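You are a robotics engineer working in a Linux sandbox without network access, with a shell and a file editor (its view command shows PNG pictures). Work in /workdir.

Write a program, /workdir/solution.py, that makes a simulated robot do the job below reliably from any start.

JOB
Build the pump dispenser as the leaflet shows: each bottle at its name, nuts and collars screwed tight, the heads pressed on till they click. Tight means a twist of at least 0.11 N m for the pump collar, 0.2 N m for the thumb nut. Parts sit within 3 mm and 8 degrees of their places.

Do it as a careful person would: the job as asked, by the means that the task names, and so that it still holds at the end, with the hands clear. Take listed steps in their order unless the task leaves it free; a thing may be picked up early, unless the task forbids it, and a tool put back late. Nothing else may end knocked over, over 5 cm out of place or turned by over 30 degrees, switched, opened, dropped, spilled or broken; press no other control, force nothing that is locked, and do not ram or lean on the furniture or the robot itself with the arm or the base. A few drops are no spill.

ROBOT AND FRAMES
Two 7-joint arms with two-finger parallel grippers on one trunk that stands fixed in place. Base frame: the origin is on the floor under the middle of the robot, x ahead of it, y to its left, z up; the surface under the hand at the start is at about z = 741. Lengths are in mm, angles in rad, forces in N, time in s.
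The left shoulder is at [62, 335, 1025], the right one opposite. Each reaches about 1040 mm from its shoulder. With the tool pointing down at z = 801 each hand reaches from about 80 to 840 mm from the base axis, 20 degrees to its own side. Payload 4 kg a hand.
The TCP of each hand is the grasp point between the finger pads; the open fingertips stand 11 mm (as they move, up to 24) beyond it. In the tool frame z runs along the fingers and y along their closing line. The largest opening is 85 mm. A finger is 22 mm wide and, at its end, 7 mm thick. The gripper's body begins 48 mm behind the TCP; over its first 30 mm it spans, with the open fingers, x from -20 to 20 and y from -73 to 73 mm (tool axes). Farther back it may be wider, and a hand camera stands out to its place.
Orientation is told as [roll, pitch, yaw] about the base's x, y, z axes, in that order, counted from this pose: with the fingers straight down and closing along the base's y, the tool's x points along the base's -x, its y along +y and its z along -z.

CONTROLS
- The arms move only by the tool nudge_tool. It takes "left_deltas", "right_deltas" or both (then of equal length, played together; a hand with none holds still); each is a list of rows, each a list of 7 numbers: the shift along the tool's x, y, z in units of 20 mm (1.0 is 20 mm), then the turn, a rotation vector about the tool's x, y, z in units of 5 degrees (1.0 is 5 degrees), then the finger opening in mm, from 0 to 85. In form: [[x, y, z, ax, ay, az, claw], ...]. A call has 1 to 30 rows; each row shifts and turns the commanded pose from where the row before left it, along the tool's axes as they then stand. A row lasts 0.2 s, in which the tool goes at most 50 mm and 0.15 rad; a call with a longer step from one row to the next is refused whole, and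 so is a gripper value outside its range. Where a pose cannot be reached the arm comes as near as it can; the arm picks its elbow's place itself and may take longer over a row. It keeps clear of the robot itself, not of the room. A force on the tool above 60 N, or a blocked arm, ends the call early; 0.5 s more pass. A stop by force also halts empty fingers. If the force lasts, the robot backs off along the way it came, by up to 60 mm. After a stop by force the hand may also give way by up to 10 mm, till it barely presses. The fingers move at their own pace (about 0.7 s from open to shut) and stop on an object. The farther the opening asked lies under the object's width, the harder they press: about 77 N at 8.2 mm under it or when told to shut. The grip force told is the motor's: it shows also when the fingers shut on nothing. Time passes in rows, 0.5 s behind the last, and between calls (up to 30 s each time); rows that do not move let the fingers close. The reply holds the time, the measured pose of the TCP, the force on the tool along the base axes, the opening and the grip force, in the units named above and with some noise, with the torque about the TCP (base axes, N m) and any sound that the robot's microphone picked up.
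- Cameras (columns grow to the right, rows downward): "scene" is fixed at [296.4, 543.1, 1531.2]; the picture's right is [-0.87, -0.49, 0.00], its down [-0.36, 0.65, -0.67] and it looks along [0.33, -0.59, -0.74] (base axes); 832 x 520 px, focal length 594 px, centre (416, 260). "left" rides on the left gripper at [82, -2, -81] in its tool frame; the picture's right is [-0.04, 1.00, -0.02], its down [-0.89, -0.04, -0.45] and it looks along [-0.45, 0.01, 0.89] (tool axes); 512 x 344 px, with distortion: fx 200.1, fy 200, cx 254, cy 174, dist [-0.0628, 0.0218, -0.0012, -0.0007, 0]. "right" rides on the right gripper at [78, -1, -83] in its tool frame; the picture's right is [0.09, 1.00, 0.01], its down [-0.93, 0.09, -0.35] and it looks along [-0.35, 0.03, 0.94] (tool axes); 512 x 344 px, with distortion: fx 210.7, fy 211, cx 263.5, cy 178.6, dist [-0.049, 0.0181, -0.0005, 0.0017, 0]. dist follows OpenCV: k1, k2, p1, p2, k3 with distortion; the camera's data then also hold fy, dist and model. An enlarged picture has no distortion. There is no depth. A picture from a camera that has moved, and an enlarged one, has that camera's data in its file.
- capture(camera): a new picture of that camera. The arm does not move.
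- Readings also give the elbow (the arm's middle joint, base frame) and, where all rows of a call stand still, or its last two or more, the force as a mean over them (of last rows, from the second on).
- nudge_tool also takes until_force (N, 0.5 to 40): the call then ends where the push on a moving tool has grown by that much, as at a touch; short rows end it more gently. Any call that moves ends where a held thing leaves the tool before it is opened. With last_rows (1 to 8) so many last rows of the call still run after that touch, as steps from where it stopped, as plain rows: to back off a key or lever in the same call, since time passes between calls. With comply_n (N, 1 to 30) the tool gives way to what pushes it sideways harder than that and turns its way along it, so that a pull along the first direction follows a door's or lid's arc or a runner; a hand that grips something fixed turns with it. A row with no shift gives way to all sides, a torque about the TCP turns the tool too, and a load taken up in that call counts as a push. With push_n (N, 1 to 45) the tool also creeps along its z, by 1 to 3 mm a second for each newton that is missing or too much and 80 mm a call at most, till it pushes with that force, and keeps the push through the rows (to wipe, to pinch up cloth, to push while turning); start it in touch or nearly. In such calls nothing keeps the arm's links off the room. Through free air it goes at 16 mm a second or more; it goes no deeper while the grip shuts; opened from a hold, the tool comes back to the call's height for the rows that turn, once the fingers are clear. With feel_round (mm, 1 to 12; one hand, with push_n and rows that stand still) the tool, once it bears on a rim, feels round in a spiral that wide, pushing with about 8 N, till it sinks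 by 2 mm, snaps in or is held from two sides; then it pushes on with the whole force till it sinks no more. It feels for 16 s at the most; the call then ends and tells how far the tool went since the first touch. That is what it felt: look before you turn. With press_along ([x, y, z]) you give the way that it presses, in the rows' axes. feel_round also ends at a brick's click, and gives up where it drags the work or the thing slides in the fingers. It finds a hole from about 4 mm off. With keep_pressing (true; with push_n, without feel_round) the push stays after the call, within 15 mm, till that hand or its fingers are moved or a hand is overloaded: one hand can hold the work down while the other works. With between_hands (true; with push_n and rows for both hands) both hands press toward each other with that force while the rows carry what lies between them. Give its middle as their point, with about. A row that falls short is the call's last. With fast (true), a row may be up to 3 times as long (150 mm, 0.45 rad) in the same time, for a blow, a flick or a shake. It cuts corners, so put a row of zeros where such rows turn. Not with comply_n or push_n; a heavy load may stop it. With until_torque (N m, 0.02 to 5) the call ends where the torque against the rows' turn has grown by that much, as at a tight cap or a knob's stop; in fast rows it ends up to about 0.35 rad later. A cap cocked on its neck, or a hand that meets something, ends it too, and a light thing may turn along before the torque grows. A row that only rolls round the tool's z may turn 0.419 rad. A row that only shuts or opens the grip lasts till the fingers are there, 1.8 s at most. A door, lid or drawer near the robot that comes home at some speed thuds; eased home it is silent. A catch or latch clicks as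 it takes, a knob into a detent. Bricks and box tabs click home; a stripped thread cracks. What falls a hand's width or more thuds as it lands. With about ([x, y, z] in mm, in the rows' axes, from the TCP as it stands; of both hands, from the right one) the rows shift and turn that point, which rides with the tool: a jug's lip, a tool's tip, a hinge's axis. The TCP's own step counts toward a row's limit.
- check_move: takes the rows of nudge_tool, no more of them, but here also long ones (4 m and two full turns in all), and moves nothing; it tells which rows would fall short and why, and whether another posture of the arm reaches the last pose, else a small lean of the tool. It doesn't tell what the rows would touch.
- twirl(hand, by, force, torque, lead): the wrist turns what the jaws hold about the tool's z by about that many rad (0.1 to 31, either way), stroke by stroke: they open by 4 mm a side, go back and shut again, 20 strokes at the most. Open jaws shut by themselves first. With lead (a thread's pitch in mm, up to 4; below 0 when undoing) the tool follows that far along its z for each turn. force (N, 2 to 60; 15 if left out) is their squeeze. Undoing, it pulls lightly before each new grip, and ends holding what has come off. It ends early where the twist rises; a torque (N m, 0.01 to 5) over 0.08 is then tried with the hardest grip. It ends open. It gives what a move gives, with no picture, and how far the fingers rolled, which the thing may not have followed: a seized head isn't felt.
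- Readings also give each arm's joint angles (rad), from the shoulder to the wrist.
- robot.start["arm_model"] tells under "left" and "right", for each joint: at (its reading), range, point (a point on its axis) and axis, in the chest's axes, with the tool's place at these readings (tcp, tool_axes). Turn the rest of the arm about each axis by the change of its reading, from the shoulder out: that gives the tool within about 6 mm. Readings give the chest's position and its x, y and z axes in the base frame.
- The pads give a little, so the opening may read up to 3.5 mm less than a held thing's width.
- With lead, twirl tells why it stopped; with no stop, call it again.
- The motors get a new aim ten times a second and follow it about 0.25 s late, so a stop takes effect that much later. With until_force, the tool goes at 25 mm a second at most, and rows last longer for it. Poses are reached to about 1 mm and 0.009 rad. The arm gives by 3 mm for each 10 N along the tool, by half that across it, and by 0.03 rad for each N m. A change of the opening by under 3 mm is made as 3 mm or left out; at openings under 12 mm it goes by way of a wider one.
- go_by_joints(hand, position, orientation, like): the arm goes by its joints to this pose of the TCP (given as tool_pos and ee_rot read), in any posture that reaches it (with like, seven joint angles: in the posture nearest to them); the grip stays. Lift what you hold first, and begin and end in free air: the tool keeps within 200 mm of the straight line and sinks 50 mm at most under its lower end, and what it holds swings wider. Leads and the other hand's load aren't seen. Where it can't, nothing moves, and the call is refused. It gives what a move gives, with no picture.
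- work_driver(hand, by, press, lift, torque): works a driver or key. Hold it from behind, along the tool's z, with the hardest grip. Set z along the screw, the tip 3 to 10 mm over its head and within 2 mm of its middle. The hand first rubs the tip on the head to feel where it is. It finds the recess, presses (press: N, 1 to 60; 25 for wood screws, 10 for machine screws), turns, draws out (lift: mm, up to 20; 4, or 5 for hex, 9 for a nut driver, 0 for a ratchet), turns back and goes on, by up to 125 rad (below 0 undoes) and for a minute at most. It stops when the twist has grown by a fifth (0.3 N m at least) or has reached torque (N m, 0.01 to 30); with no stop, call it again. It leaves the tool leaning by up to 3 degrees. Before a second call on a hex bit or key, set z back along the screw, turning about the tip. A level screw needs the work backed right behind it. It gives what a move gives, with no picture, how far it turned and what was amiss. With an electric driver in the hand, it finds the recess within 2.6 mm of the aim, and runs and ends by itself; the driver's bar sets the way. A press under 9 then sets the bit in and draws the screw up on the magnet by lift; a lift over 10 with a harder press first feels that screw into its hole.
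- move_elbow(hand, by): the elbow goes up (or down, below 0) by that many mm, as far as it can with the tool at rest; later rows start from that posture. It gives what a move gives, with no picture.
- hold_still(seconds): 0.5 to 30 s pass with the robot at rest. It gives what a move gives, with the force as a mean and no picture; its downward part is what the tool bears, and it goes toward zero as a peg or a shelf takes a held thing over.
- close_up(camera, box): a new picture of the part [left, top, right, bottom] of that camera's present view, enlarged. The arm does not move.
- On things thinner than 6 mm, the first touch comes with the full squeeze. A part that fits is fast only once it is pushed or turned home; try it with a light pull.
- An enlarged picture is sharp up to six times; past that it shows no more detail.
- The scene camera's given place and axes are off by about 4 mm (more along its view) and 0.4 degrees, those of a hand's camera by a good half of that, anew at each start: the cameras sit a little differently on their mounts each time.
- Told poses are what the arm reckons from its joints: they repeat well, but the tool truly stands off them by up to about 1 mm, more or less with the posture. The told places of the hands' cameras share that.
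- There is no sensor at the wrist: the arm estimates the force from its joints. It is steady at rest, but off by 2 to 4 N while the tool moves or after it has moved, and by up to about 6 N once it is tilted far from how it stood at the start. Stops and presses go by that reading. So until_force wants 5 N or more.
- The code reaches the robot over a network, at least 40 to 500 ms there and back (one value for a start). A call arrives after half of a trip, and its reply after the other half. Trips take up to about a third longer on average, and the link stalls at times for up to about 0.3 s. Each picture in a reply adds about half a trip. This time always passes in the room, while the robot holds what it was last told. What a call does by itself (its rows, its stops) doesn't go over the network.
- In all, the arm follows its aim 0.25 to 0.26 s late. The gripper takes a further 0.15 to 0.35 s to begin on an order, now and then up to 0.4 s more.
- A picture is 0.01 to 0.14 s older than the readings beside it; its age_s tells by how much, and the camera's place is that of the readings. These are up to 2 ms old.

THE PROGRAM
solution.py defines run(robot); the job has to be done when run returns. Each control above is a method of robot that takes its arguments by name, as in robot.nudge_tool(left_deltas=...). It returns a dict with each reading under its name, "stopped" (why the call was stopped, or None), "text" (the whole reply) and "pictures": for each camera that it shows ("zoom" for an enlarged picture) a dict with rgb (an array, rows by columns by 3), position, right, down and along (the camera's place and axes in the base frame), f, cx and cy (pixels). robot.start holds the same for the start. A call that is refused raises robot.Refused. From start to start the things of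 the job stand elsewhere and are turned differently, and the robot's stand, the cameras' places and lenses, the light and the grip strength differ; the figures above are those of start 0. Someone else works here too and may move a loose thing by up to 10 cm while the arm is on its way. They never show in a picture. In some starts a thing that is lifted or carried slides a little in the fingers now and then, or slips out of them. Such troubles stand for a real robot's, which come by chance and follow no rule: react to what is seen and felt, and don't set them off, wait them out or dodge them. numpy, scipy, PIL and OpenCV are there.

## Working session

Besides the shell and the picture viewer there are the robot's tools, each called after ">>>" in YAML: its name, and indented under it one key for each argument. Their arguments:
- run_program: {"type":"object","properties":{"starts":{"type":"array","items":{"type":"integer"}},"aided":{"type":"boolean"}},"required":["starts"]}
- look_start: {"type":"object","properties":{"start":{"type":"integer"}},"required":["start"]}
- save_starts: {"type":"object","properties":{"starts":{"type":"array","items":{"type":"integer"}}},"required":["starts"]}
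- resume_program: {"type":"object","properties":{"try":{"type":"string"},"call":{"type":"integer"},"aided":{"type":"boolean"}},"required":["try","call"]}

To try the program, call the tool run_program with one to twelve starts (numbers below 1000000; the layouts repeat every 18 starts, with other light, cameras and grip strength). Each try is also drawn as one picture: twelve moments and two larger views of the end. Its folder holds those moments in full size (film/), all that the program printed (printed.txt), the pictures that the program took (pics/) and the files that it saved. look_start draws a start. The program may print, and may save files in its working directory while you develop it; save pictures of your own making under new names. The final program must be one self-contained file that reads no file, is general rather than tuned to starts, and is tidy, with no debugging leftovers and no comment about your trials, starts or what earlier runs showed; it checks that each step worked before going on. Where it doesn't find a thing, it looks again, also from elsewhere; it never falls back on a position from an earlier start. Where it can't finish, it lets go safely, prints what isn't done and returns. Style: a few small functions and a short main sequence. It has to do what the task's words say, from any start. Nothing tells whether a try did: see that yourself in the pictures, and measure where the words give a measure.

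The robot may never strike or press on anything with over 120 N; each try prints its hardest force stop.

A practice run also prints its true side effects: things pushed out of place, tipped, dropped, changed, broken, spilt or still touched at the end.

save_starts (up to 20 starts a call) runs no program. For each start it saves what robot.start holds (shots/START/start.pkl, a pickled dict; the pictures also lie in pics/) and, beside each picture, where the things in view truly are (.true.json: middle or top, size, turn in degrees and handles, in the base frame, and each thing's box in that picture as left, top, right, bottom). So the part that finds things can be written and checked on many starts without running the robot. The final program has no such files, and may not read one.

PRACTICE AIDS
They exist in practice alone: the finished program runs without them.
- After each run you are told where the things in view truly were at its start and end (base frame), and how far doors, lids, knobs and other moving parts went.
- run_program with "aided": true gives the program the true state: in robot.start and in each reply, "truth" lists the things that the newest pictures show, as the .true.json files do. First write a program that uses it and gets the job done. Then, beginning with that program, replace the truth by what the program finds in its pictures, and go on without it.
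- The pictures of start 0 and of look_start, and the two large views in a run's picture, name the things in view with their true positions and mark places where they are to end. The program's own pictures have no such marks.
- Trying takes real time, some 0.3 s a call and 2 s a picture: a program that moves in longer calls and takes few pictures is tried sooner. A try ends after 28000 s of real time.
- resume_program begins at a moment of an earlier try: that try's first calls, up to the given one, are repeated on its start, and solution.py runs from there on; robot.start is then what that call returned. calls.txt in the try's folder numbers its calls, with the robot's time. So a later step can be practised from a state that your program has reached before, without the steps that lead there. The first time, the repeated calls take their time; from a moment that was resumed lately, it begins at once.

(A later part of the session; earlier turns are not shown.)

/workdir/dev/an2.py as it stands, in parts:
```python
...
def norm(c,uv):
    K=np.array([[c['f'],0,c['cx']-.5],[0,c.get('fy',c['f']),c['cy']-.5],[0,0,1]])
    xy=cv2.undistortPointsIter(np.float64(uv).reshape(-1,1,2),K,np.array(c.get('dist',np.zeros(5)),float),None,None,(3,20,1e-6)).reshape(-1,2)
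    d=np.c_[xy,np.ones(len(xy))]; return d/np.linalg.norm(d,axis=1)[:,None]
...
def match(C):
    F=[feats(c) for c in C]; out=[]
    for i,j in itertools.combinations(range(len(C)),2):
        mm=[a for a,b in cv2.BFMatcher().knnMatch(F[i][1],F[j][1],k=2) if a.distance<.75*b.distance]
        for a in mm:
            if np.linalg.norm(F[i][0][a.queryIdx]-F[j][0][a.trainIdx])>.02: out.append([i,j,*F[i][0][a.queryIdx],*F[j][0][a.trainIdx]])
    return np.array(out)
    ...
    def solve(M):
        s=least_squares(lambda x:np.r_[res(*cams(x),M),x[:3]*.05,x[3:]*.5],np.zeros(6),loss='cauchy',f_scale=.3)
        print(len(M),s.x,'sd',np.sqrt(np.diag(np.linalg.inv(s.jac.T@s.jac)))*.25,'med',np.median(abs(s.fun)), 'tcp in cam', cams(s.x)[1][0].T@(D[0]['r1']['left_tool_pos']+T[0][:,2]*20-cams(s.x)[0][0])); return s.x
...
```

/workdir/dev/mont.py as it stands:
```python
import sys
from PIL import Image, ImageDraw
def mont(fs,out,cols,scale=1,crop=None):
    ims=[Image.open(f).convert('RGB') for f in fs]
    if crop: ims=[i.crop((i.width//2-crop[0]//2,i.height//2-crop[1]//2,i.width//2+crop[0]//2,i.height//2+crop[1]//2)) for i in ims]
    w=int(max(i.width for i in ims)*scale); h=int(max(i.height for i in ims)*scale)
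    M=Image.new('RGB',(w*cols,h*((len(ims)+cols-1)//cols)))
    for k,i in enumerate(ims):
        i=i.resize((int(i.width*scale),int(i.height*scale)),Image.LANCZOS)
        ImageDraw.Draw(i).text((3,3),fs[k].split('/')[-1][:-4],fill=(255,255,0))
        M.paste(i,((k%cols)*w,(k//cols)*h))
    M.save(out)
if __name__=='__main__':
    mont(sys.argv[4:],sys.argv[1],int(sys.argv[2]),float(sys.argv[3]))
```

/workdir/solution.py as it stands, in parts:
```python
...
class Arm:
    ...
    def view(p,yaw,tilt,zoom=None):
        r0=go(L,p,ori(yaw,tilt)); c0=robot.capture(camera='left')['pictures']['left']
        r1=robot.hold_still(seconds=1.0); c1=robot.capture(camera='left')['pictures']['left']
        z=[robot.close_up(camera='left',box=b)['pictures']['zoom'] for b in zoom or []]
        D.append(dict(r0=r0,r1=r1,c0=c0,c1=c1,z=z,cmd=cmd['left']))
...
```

```bash
cd /workdir; mkdir -p src
cat > src/a_geometry.py <<'E'
"""Builds the pump dispenser: bottles, locking bar, thumb nuts, pumps, collars and heads.

Poses are 4 x 4 matrices in the base frame, lengths are in mm and angles in rad.
"""
import itertools
from collections import namedtuple
from functools import lru_cache

import cv2
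import numpy as np
from scipy.optimize import least_squares
from scipy.spatial.transform import Rotation


class Trouble(Exception):
    """A step did not work out; it may be tried again."""


# ---------------------------------------------------------------- poses

def frame(at=(0, 0, 0), turn=(0, 0, 0)):
    pose = np.eye(4)
    pose[:3, :3], pose[:3, 3] = Rotation.from_rotvec(turn).as_matrix(), at
    return pose


def upright(at, yaw=0.0):
    return frame(at, (0, 0, yaw))


def hand_pose(at, yaw, tilt=0.0):
    """Fingers down, the camera on the side `yaw`, the fingertips swung that way by `tilt`."""
    return upright(at, yaw) @ frame(turn=(0, -tilt, 0)) @ frame(turn=(np.pi, 0, 0))


def shifted(pose, by):
    return frame(by) @ pose


def raised(pose, by):
    return shifted(pose, (0, 0, by))


def apply(pose, points):
    return np.asarray(points, float) @ pose[:3, :3].T + pose[:3, 3]


def turn_of(pose):
    return Rotation.from_matrix(pose[:3, :3]).as_rotvec()


def heading(vector):
    return np.arctan2(vector[1], vector[0])


def wrapped(angle):
    return (angle + np.pi) % (2 * np.pi) - np.pi


def length(vectors):
    return np.linalg.norm(vectors, axis=-1)


def unit(vectors):
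    return vectors / (length(vectors)[..., None] + 1e-12)


inverse = np.linalg.inv


E
cat > src/c_views.py <<'E'
# ---------------------------------------------------------------- pictures

class View:
    """A picture without distortion, with the camera's pose and what the hand hides in it."""

    def __init__(self, picture, mount_error):
        self.told = np.eye(4)
        self.told[:3] = np.transpose([picture[k] for k in ("right", "down", "along", "position")])
        self.pose = self.told @ mount_error
        self.f, self.middle = picture["f"], np.array([picture["cx"], picture["cy"]]) - 0.5
        self.rgb = np.asarray(picture["rgb"], np.uint8)
        self.open = np.ones(self.rgb.shape[:2], np.uint8)
        if "dist" in picture:
            self.straighten(picture["fy"], np.asarray(picture["dist"], float))
        self.tone = cv2.GaussianBlur(np.sqrt(self.rgb.astype(np.float32) + 4), (0, 0), 0.7)

    def straighten(self, fy, dist):
        cx, cy = self.middle
        lens, plain = ([[self.f, 0, cx], [0, f, cy], [0, 0, 1]] for f in (fy, self.f))
        maps = cv2.initUndistortRectifyMap(np.array(lens), dist, None, np.array(plain),
                                           self.open.shape[::-1], cv2.CV_32FC1)
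        self.rgb = cv2.remap(self.rgb, *maps, cv2.INTER_CUBIC, borderMode=cv2.BORDER_REPLICATE)
        self.open = cv2.remap(self.open, *maps, cv2.INTER_NEAREST)

    @property
    def eye(self):
        return self.pose[:3, 3]

    def project(self, points):
        local = (points - self.eye) @ self.pose[:3, :3]
        return self.middle + self.f * local[..., :2] / np.maximum(local[..., 2:], 1e-3)

    def hide(self, points):
        hull = cv2.convexHull(np.clip(self.project(points), -9e3, 9e3).astype(np.int32))
        cv2.fillConvexPoly(self.open, hull, 0)

    def shows(self, pixels):
        return sample(self.open, pixels, cv2.INTER_NEAREST, cv2.BORDER_CONSTANT) > 0


def sample(image, pixels, how=cv2.INTER_LINEAR, border=cv2.BORDER_REPLICATE):
    grid = np.clip(pixels, -9e3, 9e3).astype(np.float32).reshape(len(pixels), -1, 2)
    return cv2.remap(image, grid, None, how, borderMode=border).reshape(pixels.shape[:-1] + image.shape[2:])


def features(view):
    """Rays, in the camera's frame, to the marked spots of a picture, and what these look like."""
    sift = cv2.SIFT_create(1500, contrastThreshold=0.008, enable_precise_upscale=True)
    spots, looks = sift.detectAndCompute(cv2.cvtColor(view.rgb, cv2.COLOR_RGB2GRAY),
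                                         cv2.erode(view.open, np.ones((9, 9))))
    flat = (np.array([spot.pt for spot in spots]) - view.middle) / view.f
    return unit(np.c_[flat, np.ones(len(flat))]), looks


def shared_spots(views):
    """For each spot seen twice: the numbers of the two views, and the two rays."""
    found = [features(view) for view in views]
    numbers, rays = [], []
    for i, j in itertools.combinations(range(len(views)), 2):
        if length(views[i].eye - views[j].eye) > 30:
            for best, second in cv2.BFMatcher().knnMatch(found[i][1], found[j][1], k=2):
                if best.distance < 0.8 * second.distance:
                    numbers.append((i, j))
                    rays.append((found[i][0][best.queryIdx], found[j][0][best.trainIdx]))
    return np.array(numbers), np.array(rays)


def crossings(cameras, numbers, rays):
    """Where each pair of rays meets, and by what angle the two miss each other."""
    a, b = np.einsum("nkij,nkj->kni", cameras[numbers][..., :3, :3], rays)
    eyes = cameras[numbers][..., :3, 3]
    base, across = eyes[:, 1] - eyes[:, 0], np.cross(a, b)
    miss = (across * base).sum(1) / np.hypot(length(np.cross(a, base)), length(np.cross(b, base)))
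    far = (np.cross(base, b) * across).sum(1) / (across ** 2).sum(1)
    return eyes[:, 0] + far[:, None] * a, miss


def calibrate(views):
    """The error of a hand camera's told pose, and the points in the room that its views share."""
    told = np.array([view.told for view in views])
    numbers, rays = shared_spots(views)
    points, miss = crossings(told, numbers, rays)
    good = (abs(miss) < 0.03) & (abs(points[:, 2] - 830) < 170)
    numbers, rays = numbers[good], rays[good]

    def misfit(x):
        miss = crossings(told @ frame(x[:3], x[3:] / 500), numbers, rays)[1]
        return np.r_[miss / 0.0012, x / 10]

    x = least_squares(misfit, np.zeros(6), loss="soft_l1").x
    x = least_squares(misfit, x, loss="cauchy").x
    error = frame(x[:3], x[3:] / 500)
    points, miss = crossings(told @ error, numbers, rays)
    return error, points[abs(miss) < 0.002]


E
cat > dev/arm0.py <<'E'
import pickle,time
class Arm:
    def __init__(s, robot, side):
        s.robot, s.side = robot, side; s.sign = 1 if side=='left' else -1
        s.shoulder=np.array([60,330*s.sign,1025.]); s.read(robot.start); s.claw=85; s.error=np.eye(4)
    def read(s,r):
        s.r=r; s.pose=np.eye(4); s.pose[:3,3]=r[s.side+'_tool_pos']; s.pose[:3,:3]=Rotation.from_euler('xyz',r[s.side+'_ee_rot']).as_matrix()@np.diag([-1,1,-1.])
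        s.width=r[s.side+'_gripper_width']; s.force=np.array(r[s.side+'_force']); s.q=np.array(r[s.side+'_joint angles']); return r
    def rows(s,goal,step):
        a=s.pose; rel=inverse(a)@goal
        sw=np.cross([0,0,1],rel[:3,2]); sw=unit(sw)*np.arctan2(length(sw),rel[2,2])
        tw=turn_of(frame(turn=-sw)@rel)[2]
        q7=s.sign*s.q[6]+heading(goal[:3,3]-s.shoulder)-heading(a[:3,3]-s.shoulder)
        tw=wrapped(q7+tw)-q7
        n=int(np.ceil(max(1,length(rel[:3,3])/step,np.hypot(length(sw),tw)/.14)))
        P=[frame(rel[:3,3]*t,sw*t)@frame(turn=(0,0,tw*t)) for t in np.linspace(0,1,n+1)]
        S=[inverse(p)@q for p,q in zip(P,P[1:])]
        return [[*map(float,d[:3,3]/20),*map(float,np.degrees(turn_of(d))/5),s.claw] for d in S]
    def send(s,rows,**kw):
        for i in range(0,len(rows),30):
            r=s.read(s.robot.nudge_tool(**{s.side+'_deltas':rows[i:i+30]},**kw))
            if r['stopped']: break
        return r
    def move(s,goal,step=40,wait=0,**kw):
        r=s.send(s.rows(goal,step)+[[0]*6+[s.claw]]*wait,**kw)
        if 'out of reach' in r['text']: print('short',s.side,goal[:3,3].round(),[l for l in r['text'].split('\n') if 'out of' in l][0][-90:])
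        return r
    def grip(s,w):
        s.claw=float(w); return s.send([[0]*6+[s.claw]])
    def shot(s):
        c=s.robot.capture(camera=s.side)['pictures'][s.side]; s.last=c; c.update(side=s.side,tool=s.pose,width=s.width); s.mount=inverse(s.pose)@View(c,np.eye(4)).told; return c
    def zoom(s,P,size):
        c=s.last; d=apply(inverse(s.pose@s.mount),P); x=d[:2]/d[2]; r2=x@x; u,v=x*c['f']*(1+c['dist'][0]*r2+c['dist'][1]*r2*r2)+[c['cx'],c['cy']]
        h=float(np.clip(size*c['f']/d[2],58,344))/2; w=h*512/344; u=np.clip(u,w,512-w); v=np.clip(v,h,344-h)
        z=s.robot.close_up(camera=s.side,box=[int(u-w),int(v-h),int(u+w),int(v+h)])['pictures']['zoom']; z.update(side=s.side,tool=s.pose,width=s.width); return z
SURVEY=[((470,260,1020),2.3,-.1),((560,120,1010),1.3,0),((640,60,1020),.45,.55),((740,130,1020),.1,.7),((700,330,1010),-.1,.5),((480,380,1000),0,.4),((470,130,980),.2,.4),((620,260,1000),-1.5,0),((620,200,1000),-2.0,0.05)]
def survey(A):
    out=[]
    for (x,y,z),yaw,tilt in SURVEY:
        A.move(hand_pose((x,y*A.sign,z),-yaw*A.sign,tilt),wait=5); out.append(A.shot())
    return out
def park(A): A.move(hand_pose((400,470*A.sign,1030),0))
E
cat src/a_geometry.py src/c_views.py dev/arm0.py > solution.py; cat >> solution.py <<'E'
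def run(robot):
    L=Arm(robot,'left'); R=Arm(robot,'right'); T=robot.start['truth']; Z=[]
    R.move(shifted(R.pose,(-30,-80,0)))
    S=survey(L)
    def look(A,name,P,size,h=70):
        P=np.array(P,float); az=heading(P-A.shoulder); far=length((P-A.shoulder)[:2])
        for dy,back,tilt in [(-.8,0,.45),(0,45,.45),(.8,0,.45),(0,-40,.35),(0,130,.6)]:
            at=P-back*np.array([np.cos(az+dy),np.sin(az+dy),0]); at[2]=max(P[2]+h,915)
            A.move(hand_pose(at,az+dy,tilt),wait=5); z=A.zoom(P,size); z['name']=name; z['P']=P; Z.append(z)
    look(L,'bottle',[714,253,845],90); look(L,'bottle',[660,350,845],90)
    look(L,'head',[622,210,750],70); look(L,'bar',[570,255,760],130); look(L,'bar',[562,100,760],130)
    look(L,'stand',[743,82,860],60); look(L,'stand',[730,40,760],130)
    L.move(raised(L.pose,50)); park(L); S+=survey(R)
    look(R,'stand',[679,-146,860],60); look(R,'stand',[692,-104,760],130)
    look(R,'nut',[515,-122,750],50); look(R,'collar',[494,-212,752],50); look(R,'head',[586,-272,750],70)
    look(R,'pump',[769,-359,865],60); look(R,'rack',[769,-359,820],200,130)
    pickle.dump((robot.start,S,Z),open('pics.pkl','wb'))
E
```

```text
(no output)
```

>>> run_program:
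  starts: [0]
  aided: true

```text
start 0: the program ran to its end; ended at 265 s after 179 calls; force stops 0; side effects: none; picture: runs/010_start0/film.png
truly, at the start (base frame, mm): dispenser stand middle [711.0, -32.0, 808.0], turned -106.0 degrees; shampoo refill bottle middle [660.0, 350.0, 803.0], turned -121.0 degrees; dip tube pump middle [787.0, -313.0, 818.0], turned -95.0 degrees; conditioner refill bottle middle [782.0, 160.0, 803.0], turned -114.0 degrees; dip tube pump middle [769.0, -359.0, 818.0], turned -54.0 degrees; body wash refill bottle middle [714.0, 253.0, 803.0], turned -79.0 degrees; dip tube pump middle [751.0, -405.0, 818.0], turned 135.0 degrees; locking bar middle [566.0, 177.0, 756.0], turned 87.0 degrees; pump collar middle [713.0, 161.0, 752.0], turned -94.0 degrees; pump head middle [665.0, -248.0, 749.0], turned -147.0 degrees; pump collar middle [494.0, -212.0, 752.0], turned -114.0 degrees; pump head middle [586.0, -272.0, 749.0], turned -64.0 degrees; pump collar middle [666.0, -389.0, 752.0], turned -101.0 degrees; pump head middle [633.0, 207.0, 749.0], turned 74.0 degrees; thumb nut middle [769.0, -239.0, 748.0], turned -106.0 degrees; thumb nut middle [515.0, -122.0, 748.0], turned -97.0 degrees
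truly, at the end (base frame, mm): dispenser stand middle [711.0, -32.0, 808.0], turned -106.0 degrees; shampoo refill bottle middle [660.0, 350.0, 803.0], turned -121.0 degrees; dip tube pump middle [787.0, -313.0, 818.0], turned -95.0 degrees; conditioner refill bottle middle [782.0, 160.0, 803.0], turned -114.0 degrees; dip tube pump middle [769.0, -359.0, 818.0], turned -54.0 degrees; body wash refill bottle middle [714.0, 253.0, 803.0], turned -79.0 degrees; dip tube pump middle [751.0, -405.0, 818.0], turned 135.0 degrees; locking bar middle [566.0, 177.0, 756.0], turned 87.0 degrees; pump collar middle [713.0, 161.0, 752.0], turned -94.0 degrees; pump head middle [665.0, -248.0, 749.0], turned -147.0 degrees; pump collar middle [494.0, -212.0, 752.0], turned -114.0 degrees; pump head middle [586.0, -272.0, 749.0], turned -64.0 degrees; pump collar middle [666.0, -389.0, 752.0], turned -101.0 degrees; pump head middle [633.0, 207.0, 749.0], turned 74.0 degrees; thumb nut middle [769.0, -239.0, 748.0], turned -106.0 degrees; thumb nut middle [515.0, -122.0, 748.0], turned -97.0 degrees
short right [ 369. -246.  915.] : row 5 (row 5: joint 4 at its end (1 is at the shoulder); short by 32.0 mm and 0.052 rad)
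```

```bash
cd /workdir; d=$(ls -d runs/* | tail -1); cp $d/pics.pkl dev/geo0.pkl; python3 dev/mont.py /tmp/a.png 5 0.7 $(ls $d/pics/*_left.png | tail -9) $(ls $d/pics/*_right.png | tail -9)
```

```text
(no output)
```

View /tmp/a.png

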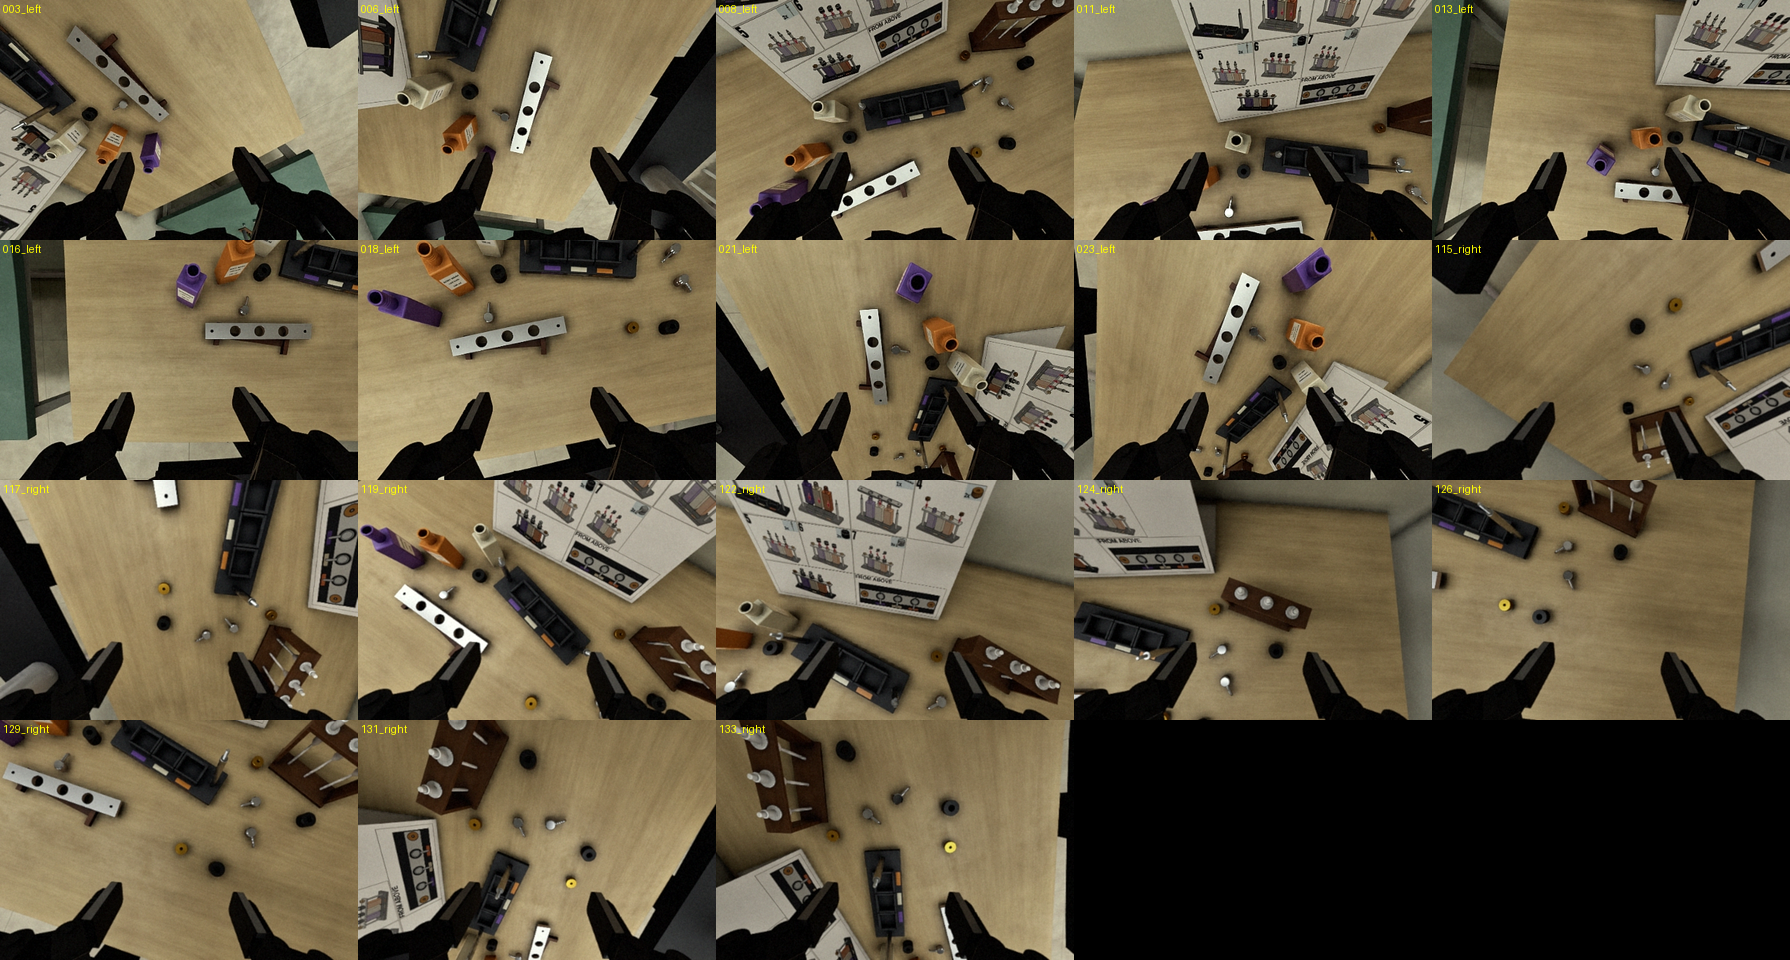

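```bash
cd /workdir; python3 - <<'E'
import pickle,numpy as np,cv2
st,S,Z=pickle.load(open('dev/geo0.pkl','rb'))
sel=[1,4,11,14,16,19,26,29,31,34,46,48,51,53,61,64,66,69]
ims=[cv2.putText(Z[i]['rgb'][:,:,::-1].copy(),str(i),(3,15),0,.5,(0,255,255)) for i in sel]
M=np.vstack([np.hstack(ims[i:i+6]) for i in range(0,18,6)])
cv2.imwrite('/tmp/a.png',cv2.resize(M,None,fx=.62,fy=.62,interpolation=cv2.INTER_AREA))
E
```

```text
(no output)
```

View /tmp/a.png

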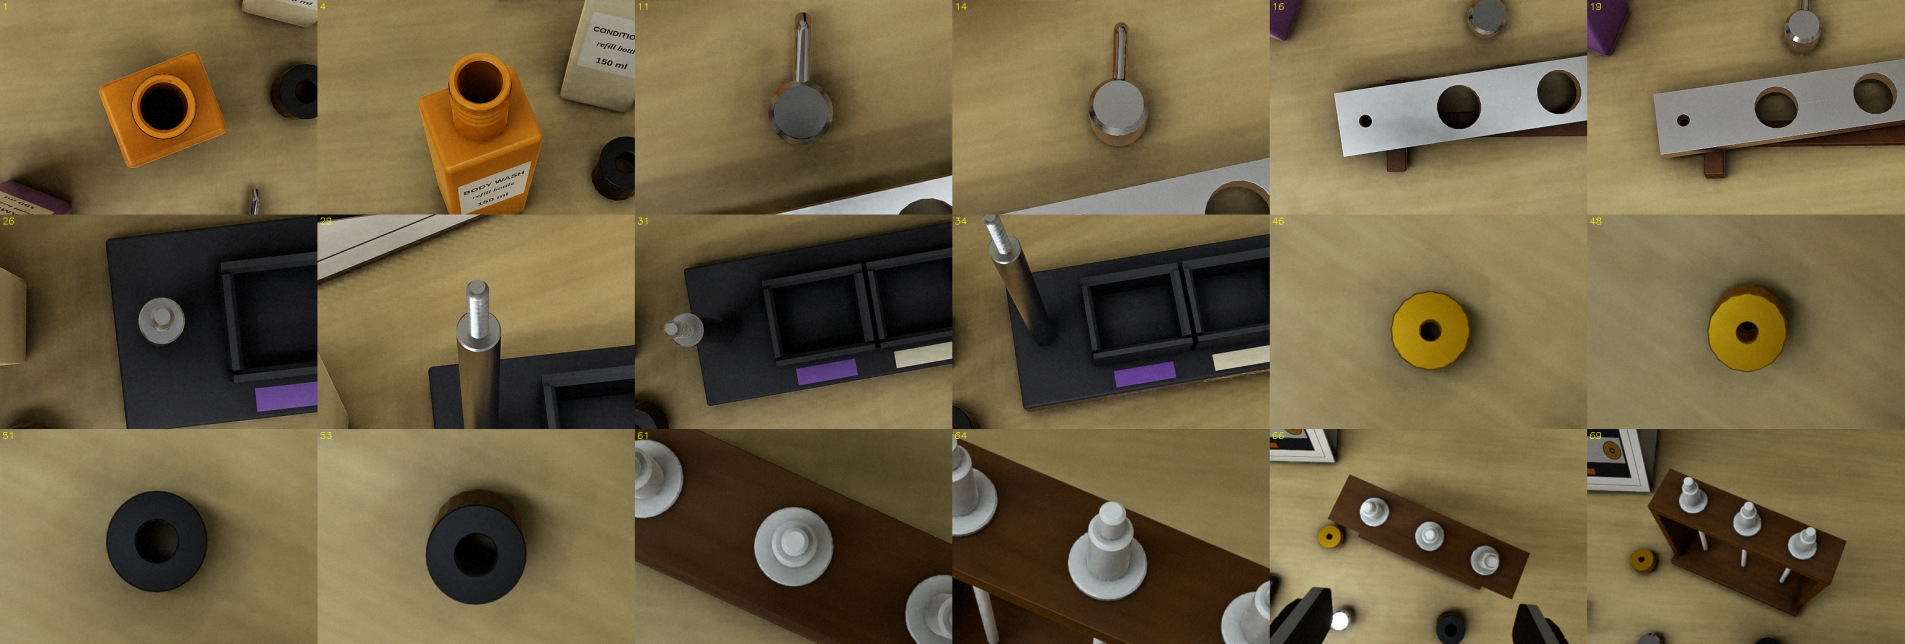

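```bash
cd /workdir; cat > dev/geo1.py <<'E'
exec(open('/workdir/src/a_geometry.py').read()+open('/workdir/src/c_views.py').read())
import pickle
np.set_printoptions(precision=2,suppress=True,linewidth=200)
st,S,Z=pickle.load(open('/workdir/dev/geo0.pkl','rb'))
E={}
for side in ('left','right'):
    V=[View(c,np.eye(4)) for c in S if c['side']==side]
    e,p=calibrate(V); E[side]=e; h,b=np.histogram(p[:,2],np.arange(725,760,1.))
    print(e[:3,3],np.degrees(turn_of(e)),len(p),h)
pickle.dump(E,open('/workdir/dev/geo0E.pkl','wb'))
K=1.034
def rect(z,o,u,v,w,h,res,grid=5):
    V=View(z,E[z['side']]); a,b=np.meshgrid(np.arange(-w,w,1/res),np.arange(h[1],h[0],-1/res))
    P=np.array(o)+K*(a[...,None]*np.array(u)+b[...,None]*np.array(v)); im=sample(V.rgb,V.project(P),cv2.INTER_CUBIC); im=(255*(im/255.)**.6).astype('u1')[:,:,::-1].copy()
    for x in range(-int(w//grid)*grid,int(w),grid):
        for y in range(int(h[0]//grid+1)*grid,int(h[1])+1,grid):
            p=(int((x+w)*res),int((h[1]-y)*res)); cv2.circle(im,p,1 if x and y else 2,(0,0,255) if x%(2*grid)==0 and y%(2*grid)==0 else (0,255,0),-1)
    return im
if __name__=='__main__':
    a=np.radians(-106); u=np.array([np.cos(a),np.sin(a),0]); v=np.array([-u[1],u[0],0]); c=np.array([711,-32.4,741])
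    ims=[rect(Z[31],c-u*80*K+[0,0,h*K],u,v,60,(-48,48),5) for h in (12,26)]
    a=np.radians(87); u2=np.array([np.cos(a),np.sin(a),0]); v2=np.array([-u2[1],u2[0],0])
    ims.append(rect(Z[16],np.array([566,177,760.6])+u2*80*K,u2,v2,60,(-48,48),5))
    def side(i,o,w,h,res):
        V=View(Z[i],E[Z[i]['side']]); d=unit((np.array(o)-V.eye)*[1,1,0]); return rect(Z[i],o,[d[1],-d[0],0],[0,0,1],w,h,res)
    ims2=[side(29,c-u*114*K,18,(95,143),10),side(4,[714,253,741],18,(85,133),10),side(64,[769,-359,753.6],18,(85,133),10),side(49,[515,-122,741],18,(-15,33),10),side(14,[629.5,195,741],18,(-15,33),10)]
    cv2.imwrite('/tmp/a.png',np.vstack([np.hstack(ims),np.hstack(ims2)]))
E
python3 dev/geo1.py
```

```text
[-1.62  0.58  3.  ] [ 0.31 -0.12  0.18] 438 [ 2  0  0  0  0  1  2  1  3  0  3  4  2  5  6  4  3  3 10  2  5  2  2  5  4  4  7  8  9 10 12 10  7 15]
[ 0.41 -0.97  0.11] [-0.02 -0.09  0.12] 634 [ 0  0  0  0  1  0  0  0  2  3  3  2  2  5  4  5  5 11  5  8  5  8 12 10 11 13 13  8 16 37 28 32 11 12]
```

View /tmp/a.png

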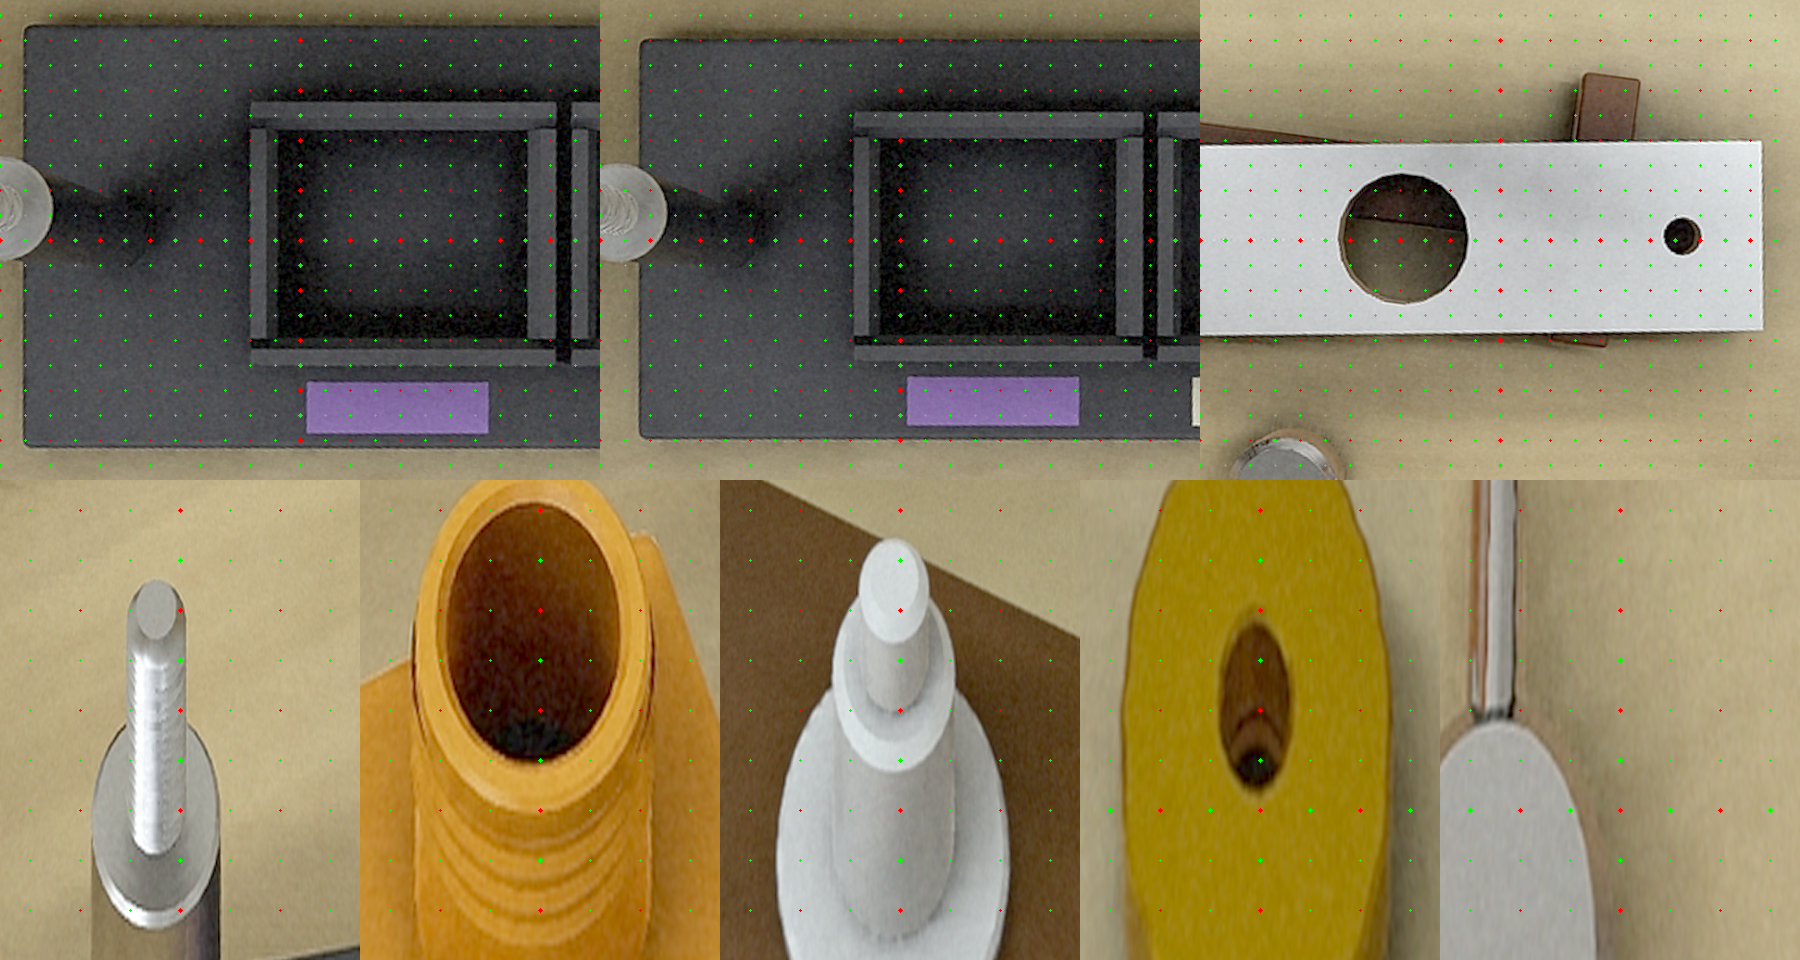

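```bash
cd /workdir; cat > src/b_shapes.py <<'E'
# ---------------------------------------------------------------- shapes

Prism = namedtuple("Prism", "x y half_x half_y corner low high")
Shape = namedtuple("Shape", "solids rims sides")  # what takes up room; flat outlines and upright contours to be seen


def disc(radius, low, high=None, x=0, y=0):
    return Prism(x, y, radius, radius, radius, low, low if high is None else high)


def block(half_x, half_y, low, high=None, x=0, y=0, corner=0):
    return Prism(x, y, half_x, half_y, corner, low, low if high is None else high)


SHAPES = {}


@lru_cache(maxsize=None)
def outline(prism, spacing):
    """Points along a prism's lower outline, and the outward normals there."""
    points, normals = [], []
    core = np.array([prism.half_x, prism.half_y, 0]) - [prism.corner, prism.corner, 0]
    for quarter in range(4):
        out, along = np.round(upright((0, 0, 0), quarter * np.pi / 2)[:3, :2].T)
        count = int(np.ceil(abs(core @ along) / spacing))
        for t in (np.arange(count) * 2 + 1) / max(count, 1) - 1:
            points.append(core * (out + t * along))
            normals.append(out)
        count = int(np.ceil(np.sqrt(prism.corner) * 5 / spacing))
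        for angle in (np.arange(count) + 0.5) / max(count, 1) * np.pi / 2:
            points.append(core * (out + along))
            normals.append(out * np.cos(angle) + along * np.sin(angle))
    normals = np.array(normals)
    return points + normals * prism.corner + [prism.x, prism.y, prism.low], normals


def distance_to(prisms, points):
    """Signed distance from points to the nearest of some prisms."""
    nearest = np.full(points.shape[:-1], np.inf)
    for p in prisms:
        x = abs(points[..., 0] - p.x) - p.half_x + p.corner
        y = abs(points[..., 1] - p.y) - p.half_y + p.corner
        z = abs(points[..., 2] - (p.low + p.high) / 2) - (p.high - p.low) / 2
        across = np.where((x > 0) & (y > 0), np.hypot(x, y), np.maximum(x, y)) - p.corner
        nearest = np.minimum(nearest, np.where((across > 0) & (z > 0), np.hypot(across, z), np.maximum(across, z)))
    return nearest


class Thing(namedtuple("Thing", "kind pose scale")):
    """A shape at a pose. All parts of one kit share their scale."""

    @property
    def at(self):
        return self.pose[:3, 3]

    @property
    def yaw(self):
        return heading(self.pose[:, 0])

    def posed(self, pose):
        return self._replace(pose=pose)

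    def point(self, local):
        return apply(self.pose, np.multiply(local, self.scale))

    def distance(self, points):
        local = (points - self.at) @ self.pose[:3, :3] / self.scale
        return distance_to(SHAPES[self.kind].solids, local) * self.scale

    def edges(self, eye, others=(), spacing=2.0):
        """Points on the edges that can be seen from `eye` and the edges' directions, in the shape's frame."""
        shape, eye_here = SHAPES[self.kind], apply(inverse(self.pose), eye) / self.scale
        points, ways = [], []
        for rim in shape.rims:
            along, normals = outline(rim, spacing)
            points.append(along)
            ways.append(np.cross((0, 0, 1), normals))
        for side in shape.sides:
            along, normals = outline(side._replace(corner=max(side.corner, 0.1)), 0.5)
            facing = ((eye_here - along) * normals).sum(1) > 0
            rise = np.outer(np.arange(spacing / 2, side.high - side.low, spacing * 1.5), (0, 0, 1))
            for foot in along[facing != np.roll(facing, 1)]:
                points.append(foot + rise)
                ways.append(unit(rise))
        points, ways = np.vstack(points), np.vstack(ways)
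        spots = self.point(points)
        sight = spots[:, None] + unit(eye - spots)[:, None] * (np.arange(1, 24)[:, None] ** 1.6 * 0.8)
        seen = self.distance(sight).min(1) > -0.3
        for other in others:
            seen &= other.distance(sight[:, 1:]).min(1) > 0.5
        return points[seen], ways[seen]


E
cat > src/d_fit.py <<'E'
# ---------------------------------------------------------------- fitting shapes to edges

def edge_normals(view, thing, points, ways):
    """Pixels of edge points, the edges' normals in the picture, and the size of a pixel there."""
    spots = thing.point(points)
    pixels = view.project(spots)
    along = unit(view.project(thing.point(points + 0.1 * ways)) - pixels)
    return pixels, along[:, ::-1] * (1, -1), abs((spots - view.eye) @ view.pose[:3, 2]) / view.f


def match_edges(view, thing, points, ways, reach):
    """The edge points that have an edge of the picture within `reach` mm: points, pixels, normals, tolerances."""
    pixels, normals, grain = edge_normals(view, thing, points, ways)
    span = min(max(reach / np.median(grain), 1.5), 40)
    steps = np.arange(-span - 1, span + 1.1, 0.5)
    line = pixels[:, None] + steps[:, None] * normals[:, None]
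    slopes = [sample(view.tone, line + 0.75 * way[:, None]) - sample(view.tone, line - 0.75 * way[:, None])
              for way in (normals, normals[:, ::-1] * (1, -1))]
    across, along = length(slopes[0]), length(slopes[1])
    before, here, after = across[:, :-2], across[:, 1:-1], across[:, 2:]
    peak = (here > before) & (here >= after) & (here > 0.25) & (here > 2 * along[:, 1:-1])
    merit = (peak & view.shows(line[:, 1:-1])) * here / (here + 1) * np.exp(-1.5 * (steps[1:-1] / span) ** 2)
    rows = np.flatnonzero(merit.max(1) > 0)
    best = merit[rows].argmax(1)
    a, b, c = before[rows, best], here[rows, best], after[rows, best]
    found = pixels[rows] + normals[rows] * (steps[best + 1] + 0.25 * (a - c) / (a - 2 * b + c))[:, None]
    return points[rows], found, normals[rows], np.hypot(0.3, reach / 6 / grain[rows])


def edge_misfit(view, thing, matches):
    points, found, normals, tolerance = matches
    return ((view.project(thing.point(points)) - found) * normals).sum(1) / tolerance


def varied(thing, x):
    """The thing shifted, turned (in degrees) and scaled (in percent) along its own axes."""
    return thing._replace(pose=thing.pose @ frame(x[:3], np.radians(x[3:6])), scale=thing.scale * (1 + x[6] / 100))


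def improve(misfit, x, trust):
    """A few robust Gauss-Newton steps on unknowns that are expected to be about 1 in size."""
    miss = misfit(x)
    slope = np.transpose([(misfit(x + step) - miss) / 0.01 for step in np.eye(len(x)) * 0.01])
    change = np.zeros(len(x))
    for _ in range(4):
        weighted = slope.T * trust / (1 + (miss + slope @ change) ** 2 / 2)
        change = -np.linalg.solve(weighted @ slope + np.eye(len(x)), weighted @ miss + x)
    return x + change


def shown_edges(view, thing, others):
    points, ways = thing.edges(view.eye, others)
    shown = view.shows(view.project(thing.point(points))) if len(points) else []
    return points[shown], ways[shown]


def fit(thing, views, freedom, reach=3.0, others=()):
    """Moves a thing onto the edges in the views. Gives it and the share of its edges that were found.

    `freedom` tells how far each of the seven values of `varied` may be off.
    """
    freedom = np.diag(freedom)[:, np.flatnonzero(freedom)]
    x, share = np.zeros(freedom.shape[1]), 0.0
    for reaches in np.geomspace(reach, 0.7, 6).reshape(2, 3):
        edges = [(view, *shown_edges(view, varied(thing, freedom @ x), others)) for view in views]
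        edges = [edge for edge in edges if len(edge[1]) > 12]
        for reach in reaches:
            matches = [(view, match_edges(view, varied(thing, freedom @ x), points, ways, reach))
                       for view, points, ways in edges]
            if sum(len(match[0]) for _, match in matches) < 10:
                return thing, 0.0

            def misfit(x):
                moved = varied(thing, freedom @ x)
                return np.concatenate([edge_misfit(view, moved, match) for view, match in matches])

            x = improve(misfit, x, 0.2)
            share = (abs(misfit(x)) < 2.5).sum() / sum(len(edge[1]) for edge in edges)
    return varied(thing, freedom @ x), share


E
cat > dev/lib.py <<'E'
import glob,pickle,time,sys
for _f in sorted(glob.glob('/workdir/src/*.py')): exec(compile(open(_f).read(),_f,'exec'))
np.set_printoptions(precision=2,suppress=True,linewidth=200)
def draw(view,things,k=1,others=(),col=(0,255,0)):
    im=cv2.resize((255*(view.rgb/255.)**.75).astype('u1')[:,:,::-1].copy(),None,fx=k,fy=k,interpolation=cv2.INTER_CUBIC)
    for t in things:
        p,w=shown_edges(view,t,others)
        for u in (view.project(t.point(p))+.5)*k-.5: cv2.circle(im,tuple(np.round(u).astype(int)),0,col,-1)
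    return im
def tile(ims,cols,out='/tmp/a.png',k=1):
    h=max(i.shape[0] for i in ims); w=max(i.shape[1] for i in ims); M=np.zeros((h*((len(ims)+cols-1)//cols),w*cols,3),'u1')
    for n,i in enumerate(ims): M[n//cols*h:n//cols*h+i.shape[0],n%cols*w:n%cols*w+i.shape[1]]=i
    cv2.imwrite(out,cv2.resize(M,None,fx=k,fy=k,interpolation=cv2.INTER_AREA))
E
cat > dev/geo2.py <<'E'
exec(open('/workdir/dev/lib.py').read())
st,S,Z=pickle.load(open('/workdir/dev/geo0.pkl','rb')); E=pickle.load(open('/workdir/dev/geo0E.pkl','rb'))
E['left']=frame([-1.23,.25,2.3],np.radians([.24,-.16,.15]))
K=1.034
V=[View(z,E[z['side']]) for z in Z]
def prim(name,base,views,p,reach=1.0,sides=False):
    SHAPES['t']=Shape([],[p._replace(x=0,y=0,low=0,high=0)],[])
    t=Thing('t',base@frame(np.array([p.x,p.y,p.low])*K),K)
    for r in (reach,min(reach,.8)): t,sh=fit(t,views,[3,3,3,0,0,2*(p.corner<p.half_x),10],r)
    print(name,apply(inverse(base),t.at)/K,'size',np.array([p.half_x,p.half_y])*t.scale/K,'yaw %.2f share %.2f'%(np.degrees(t.yaw),sh),t.at); return t
b=upright((714,253,741),np.radians(-79))
t=prim('neck in',b,V[0:5],disc(9,119),2); b[:2,3]=t.at[:2]
prim('neck ch',b,V[0:5],disc(10.3,120),.5);prim('neck out',b,V[0:5],disc(12,120),.6);prim('shoulder',b,V[0:5],block(23,19,96,corner=2),1.5)
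b=upright((566,177,752.4),np.radians(87.3))
prim('hole',b,V[15:20],disc(13,8,x=60),2);prim('hole',b,V[15:20],disc(3.7,8,x=116),2);prim('hole',b,V[20:25],disc(13,8,x=-60),2);prim('hole',b,V[20:25],disc(3.7,8,x=-116),2); prim('bar',b,V[15:25],block(132,19,8),2)
b=upright((711.6,-32.6,741),np.radians(-106))
prim('base',b,V[30:35]+V[40:45],block(135,42.5,12),2)
prim('tag',b,V[30:35],block(18,5,12,x=-60,y=-34),2);prim('tag',b,V[40:45],block(18,5,12,x=60,y=-34),2)
prim('pocket',b,V[30:35],block(28.7,24.7,26,x=-60,y=0),1.5);prim('pocket',b,V[40:45],block(28.7,24.7,26,x=60,y=0),1.5)
prim('pocket mid',b,V[30:35],block(26,22,26,x=-60,y=0),.8);prim('pocket in',b,V[30:35],block(23.7,19.7,23,x=-60,y=0),.8)
prim('post',b,V[25:30],disc(6.3,110,x=-116),2);prim('stud',b,V[25:30],disc(1.8,129.5,x=-116),1.2);prim('post',b,V[35:40],disc(6.3,110,x=116),2);prim('stud',b,V[35:40],disc(1.8,129.5,x=116),1.2)
b=upright((515,-122,741)); prim('nut',b,V[45:49],disc(13.3,14),2); prim('nut',b,V[45:49],disc(3.6,14),1.5)
b=upright((494,-212,741)); prim('collar',b,V[50:54],disc(16.3,21),2); prim('collar',b,V[50:54],disc(7.3,21),1.5)
b=upright((769,-359,753.6)); t=prim('flange',b,V[60:65],disc(11.5,102.5),2); b[:2,3]=t.at[:2]; prim('barrel',b,V[60:65],disc(6,118),.7); prim('stem',b,V[60:65],disc(3.3,125),.7)
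b=upright((586,-272,741),np.radians(-64))@frame((0,12.7,0)); t=prim('head',b,V[55:60],disc(9.7,16),1.5); prim('head',b,V[55:60],disc(11.5,14),1.)
b[:2,3]=t.at[:2]
def rect(V,o,u,v,w,h,res,grid=5):
    a,b=np.meshgrid(np.arange(-w,w,1/res),np.arange(h[1],h[0],-1/res))
    P=np.array(o)+K*(a[...,None]*np.array(u)+b[...,None]*np.array(v)); im=sample(V.rgb,V.project(P),cv2.INTER_CUBIC); im=(255*(im/255.)**.6).astype('u1')[:,:,::-1].copy()
    for x in range(-int(w//grid)*grid,int(w),grid):
        for y in range(int(h[0]//grid+1)*grid,int(h[1])+1,grid):
            p=(int((x+w)*res),int((h[1]-y)*res)); cv2.circle(im,p,1 if x and y else 2,(0,0,255) if x%(2*grid)==0 and y%(2*grid)==0 else (0,255,0),-1)
    return im
ims=[rect(V[56],b[:3,3]+[0,0,12.5*K],b[:3,1],-b[:3,0],45,(-20,20),8)]
b=upright((769,-359,741),heading([18,46])); prim('rack',b,V[65:70],block(82,18,112),4)
ims.append(rect(V[69],b[:3,3]+[0,0,6*K],b[:3,0],b[:3,1],105,(-45,45),3.4,10))
tile(ims,2)
E
time python3 dev/geo2.py
```

```text
neck in [ -0.36   0.28 119.21] size [8.71 8.71] yaw -79.00 share 1.00 [714.21 253.42 864.27]
neck ch [  0.03   0.02 120.22] size [9.77 9.77] yaw -79.00 share 0.88 [714.24 253.39 865.31]
neck out [ -0.12   0.04 119.5 ] size [11.65 11.65] yaw -79.00 share 0.90 [714.24 253.55 864.56]
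shoulder [-0.1   0.04 92.78] size [22.66 18.72] yaw -78.56 share 0.81 [714.24 253.52 836.93]
hole [60.25 -0.03  7.75] size [13.04 13.04] yaw 87.30 share 0.99 [568.96 239.23 760.41]
hole [116.32   0.18   7.92] size [3.69 3.69] yaw 87.30 share 1.00 [571.48 297.15 760.59]
hole [-59.82  -0.39   7.91] size [13.04 13.04] yaw 87.30 share 1.00 [563.49 115.2  760.58]
hole [-115.82   -0.59    7.9 ] size [3.69 3.69] yaw 87.30 share 1.00 [560.97  57.34 760.57]
bar [ 0.25 -0.23  7.82] size [132.1   19.01] yaw 87.49 share 0.99 [566.25 177.24 760.49]
base [-0.16 -0.29 12.23] size [135.17  42.55] yaw -106.26 share 0.79 [711.36 -32.36 753.65]
tag [-60.31 -33.97  14.29] size [18.14  5.04] yaw -106.05 share 0.91 [695.03  37.02 755.77]
tag [ 60.05 -34.77  14.04] size [18.33  5.09] yaw -106.14 share 0.89 [659.93 -82.38 755.52]
pocket [-60.25   0.03  29.97] size [28.55 24.57] yaw -106.09 share 1.00 [728.8   27.28 771.99]
pocket [60.01 -0.69 29.44] size [28.66 24.67] yaw -106.14 share 0.89 [693.81 -92.05 771.44]
pocket mid [-60.25   0.06  30.19] size [25.54 21.61] yaw -106.08 share 0.81 [728.83  27.27 772.22]
pocket in [-60.27   0.06  28.14] size [23.57 19.59] yaw -106.10 share 0.98 [728.83  27.29 770.1 ]
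post [-116.14    0.14  108.75] size [6.53 6.53] yaw -106.00 share 0.84 [744.84  82.8  853.45]
stud [-116.13    0.24  129.6 ] size [1.99 1.99] yaw -106.00 share 1.00 [744.94  82.76 875.01]
post [116.15  -0.65 108.15] size [6.5 6.5] yaw -106.00 share 0.82 [ 677.85 -147.87  852.83]
stud [116.16  -0.58 128.91] size [2. 2.] yaw -106.00 share 0.84 [ 677.91 -147.89  874.29]
nut [-0.6  -0.04 14.69] size [13.06 13.06] yaw 0.00 share 0.96 [ 514.38 -122.04  756.18]
nut [-0.73 -0.19 13.82] size [3.78 3.78] yaw 0.00 share 0.91 [ 514.25 -122.2   755.29]
collar [-1.06  0.45 20.27] size [16.44 16.44] yaw 0.00 share 0.78 [ 492.91 -211.53  761.96]
collar [-1.04  0.51 20.84] size [7.25 7.25] yaw 0.00 share 0.77 [ 492.92 -211.48  762.55]
flange [-0.66 -0.16 98.58] size [11.47 11.47] yaw 0.00 share 0.67 [ 768.32 -359.16  855.54]
barrel [ -0.22   0.04 118.1 ] size [5.97 5.97] yaw 0.00 share 0.61 [ 768.08 -359.12  875.72]
stem [ -0.57   0.24 124.13] size [3.06 3.06] yaw 0.00 share 0.69 [ 767.72 -358.91  881.96]
head [-0.47 -0.24 16.43] size [9.43 9.43] yaw -64.00 share 0.74 [ 596.97 -266.1   757.99]
head [-0.55 -0.18 14.1 ] size [11.47 11.47] yaw -64.00 share 0.68 [ 597.   -266.    755.57]
rack [ -4.51   0.78 108.61] size [90.57 19.88] yaw 68.43 share 0.67 [ 766.55 -363.05  853.31]
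real	0m1.609s
user	0m1.525s
sys	0m0.262s
```

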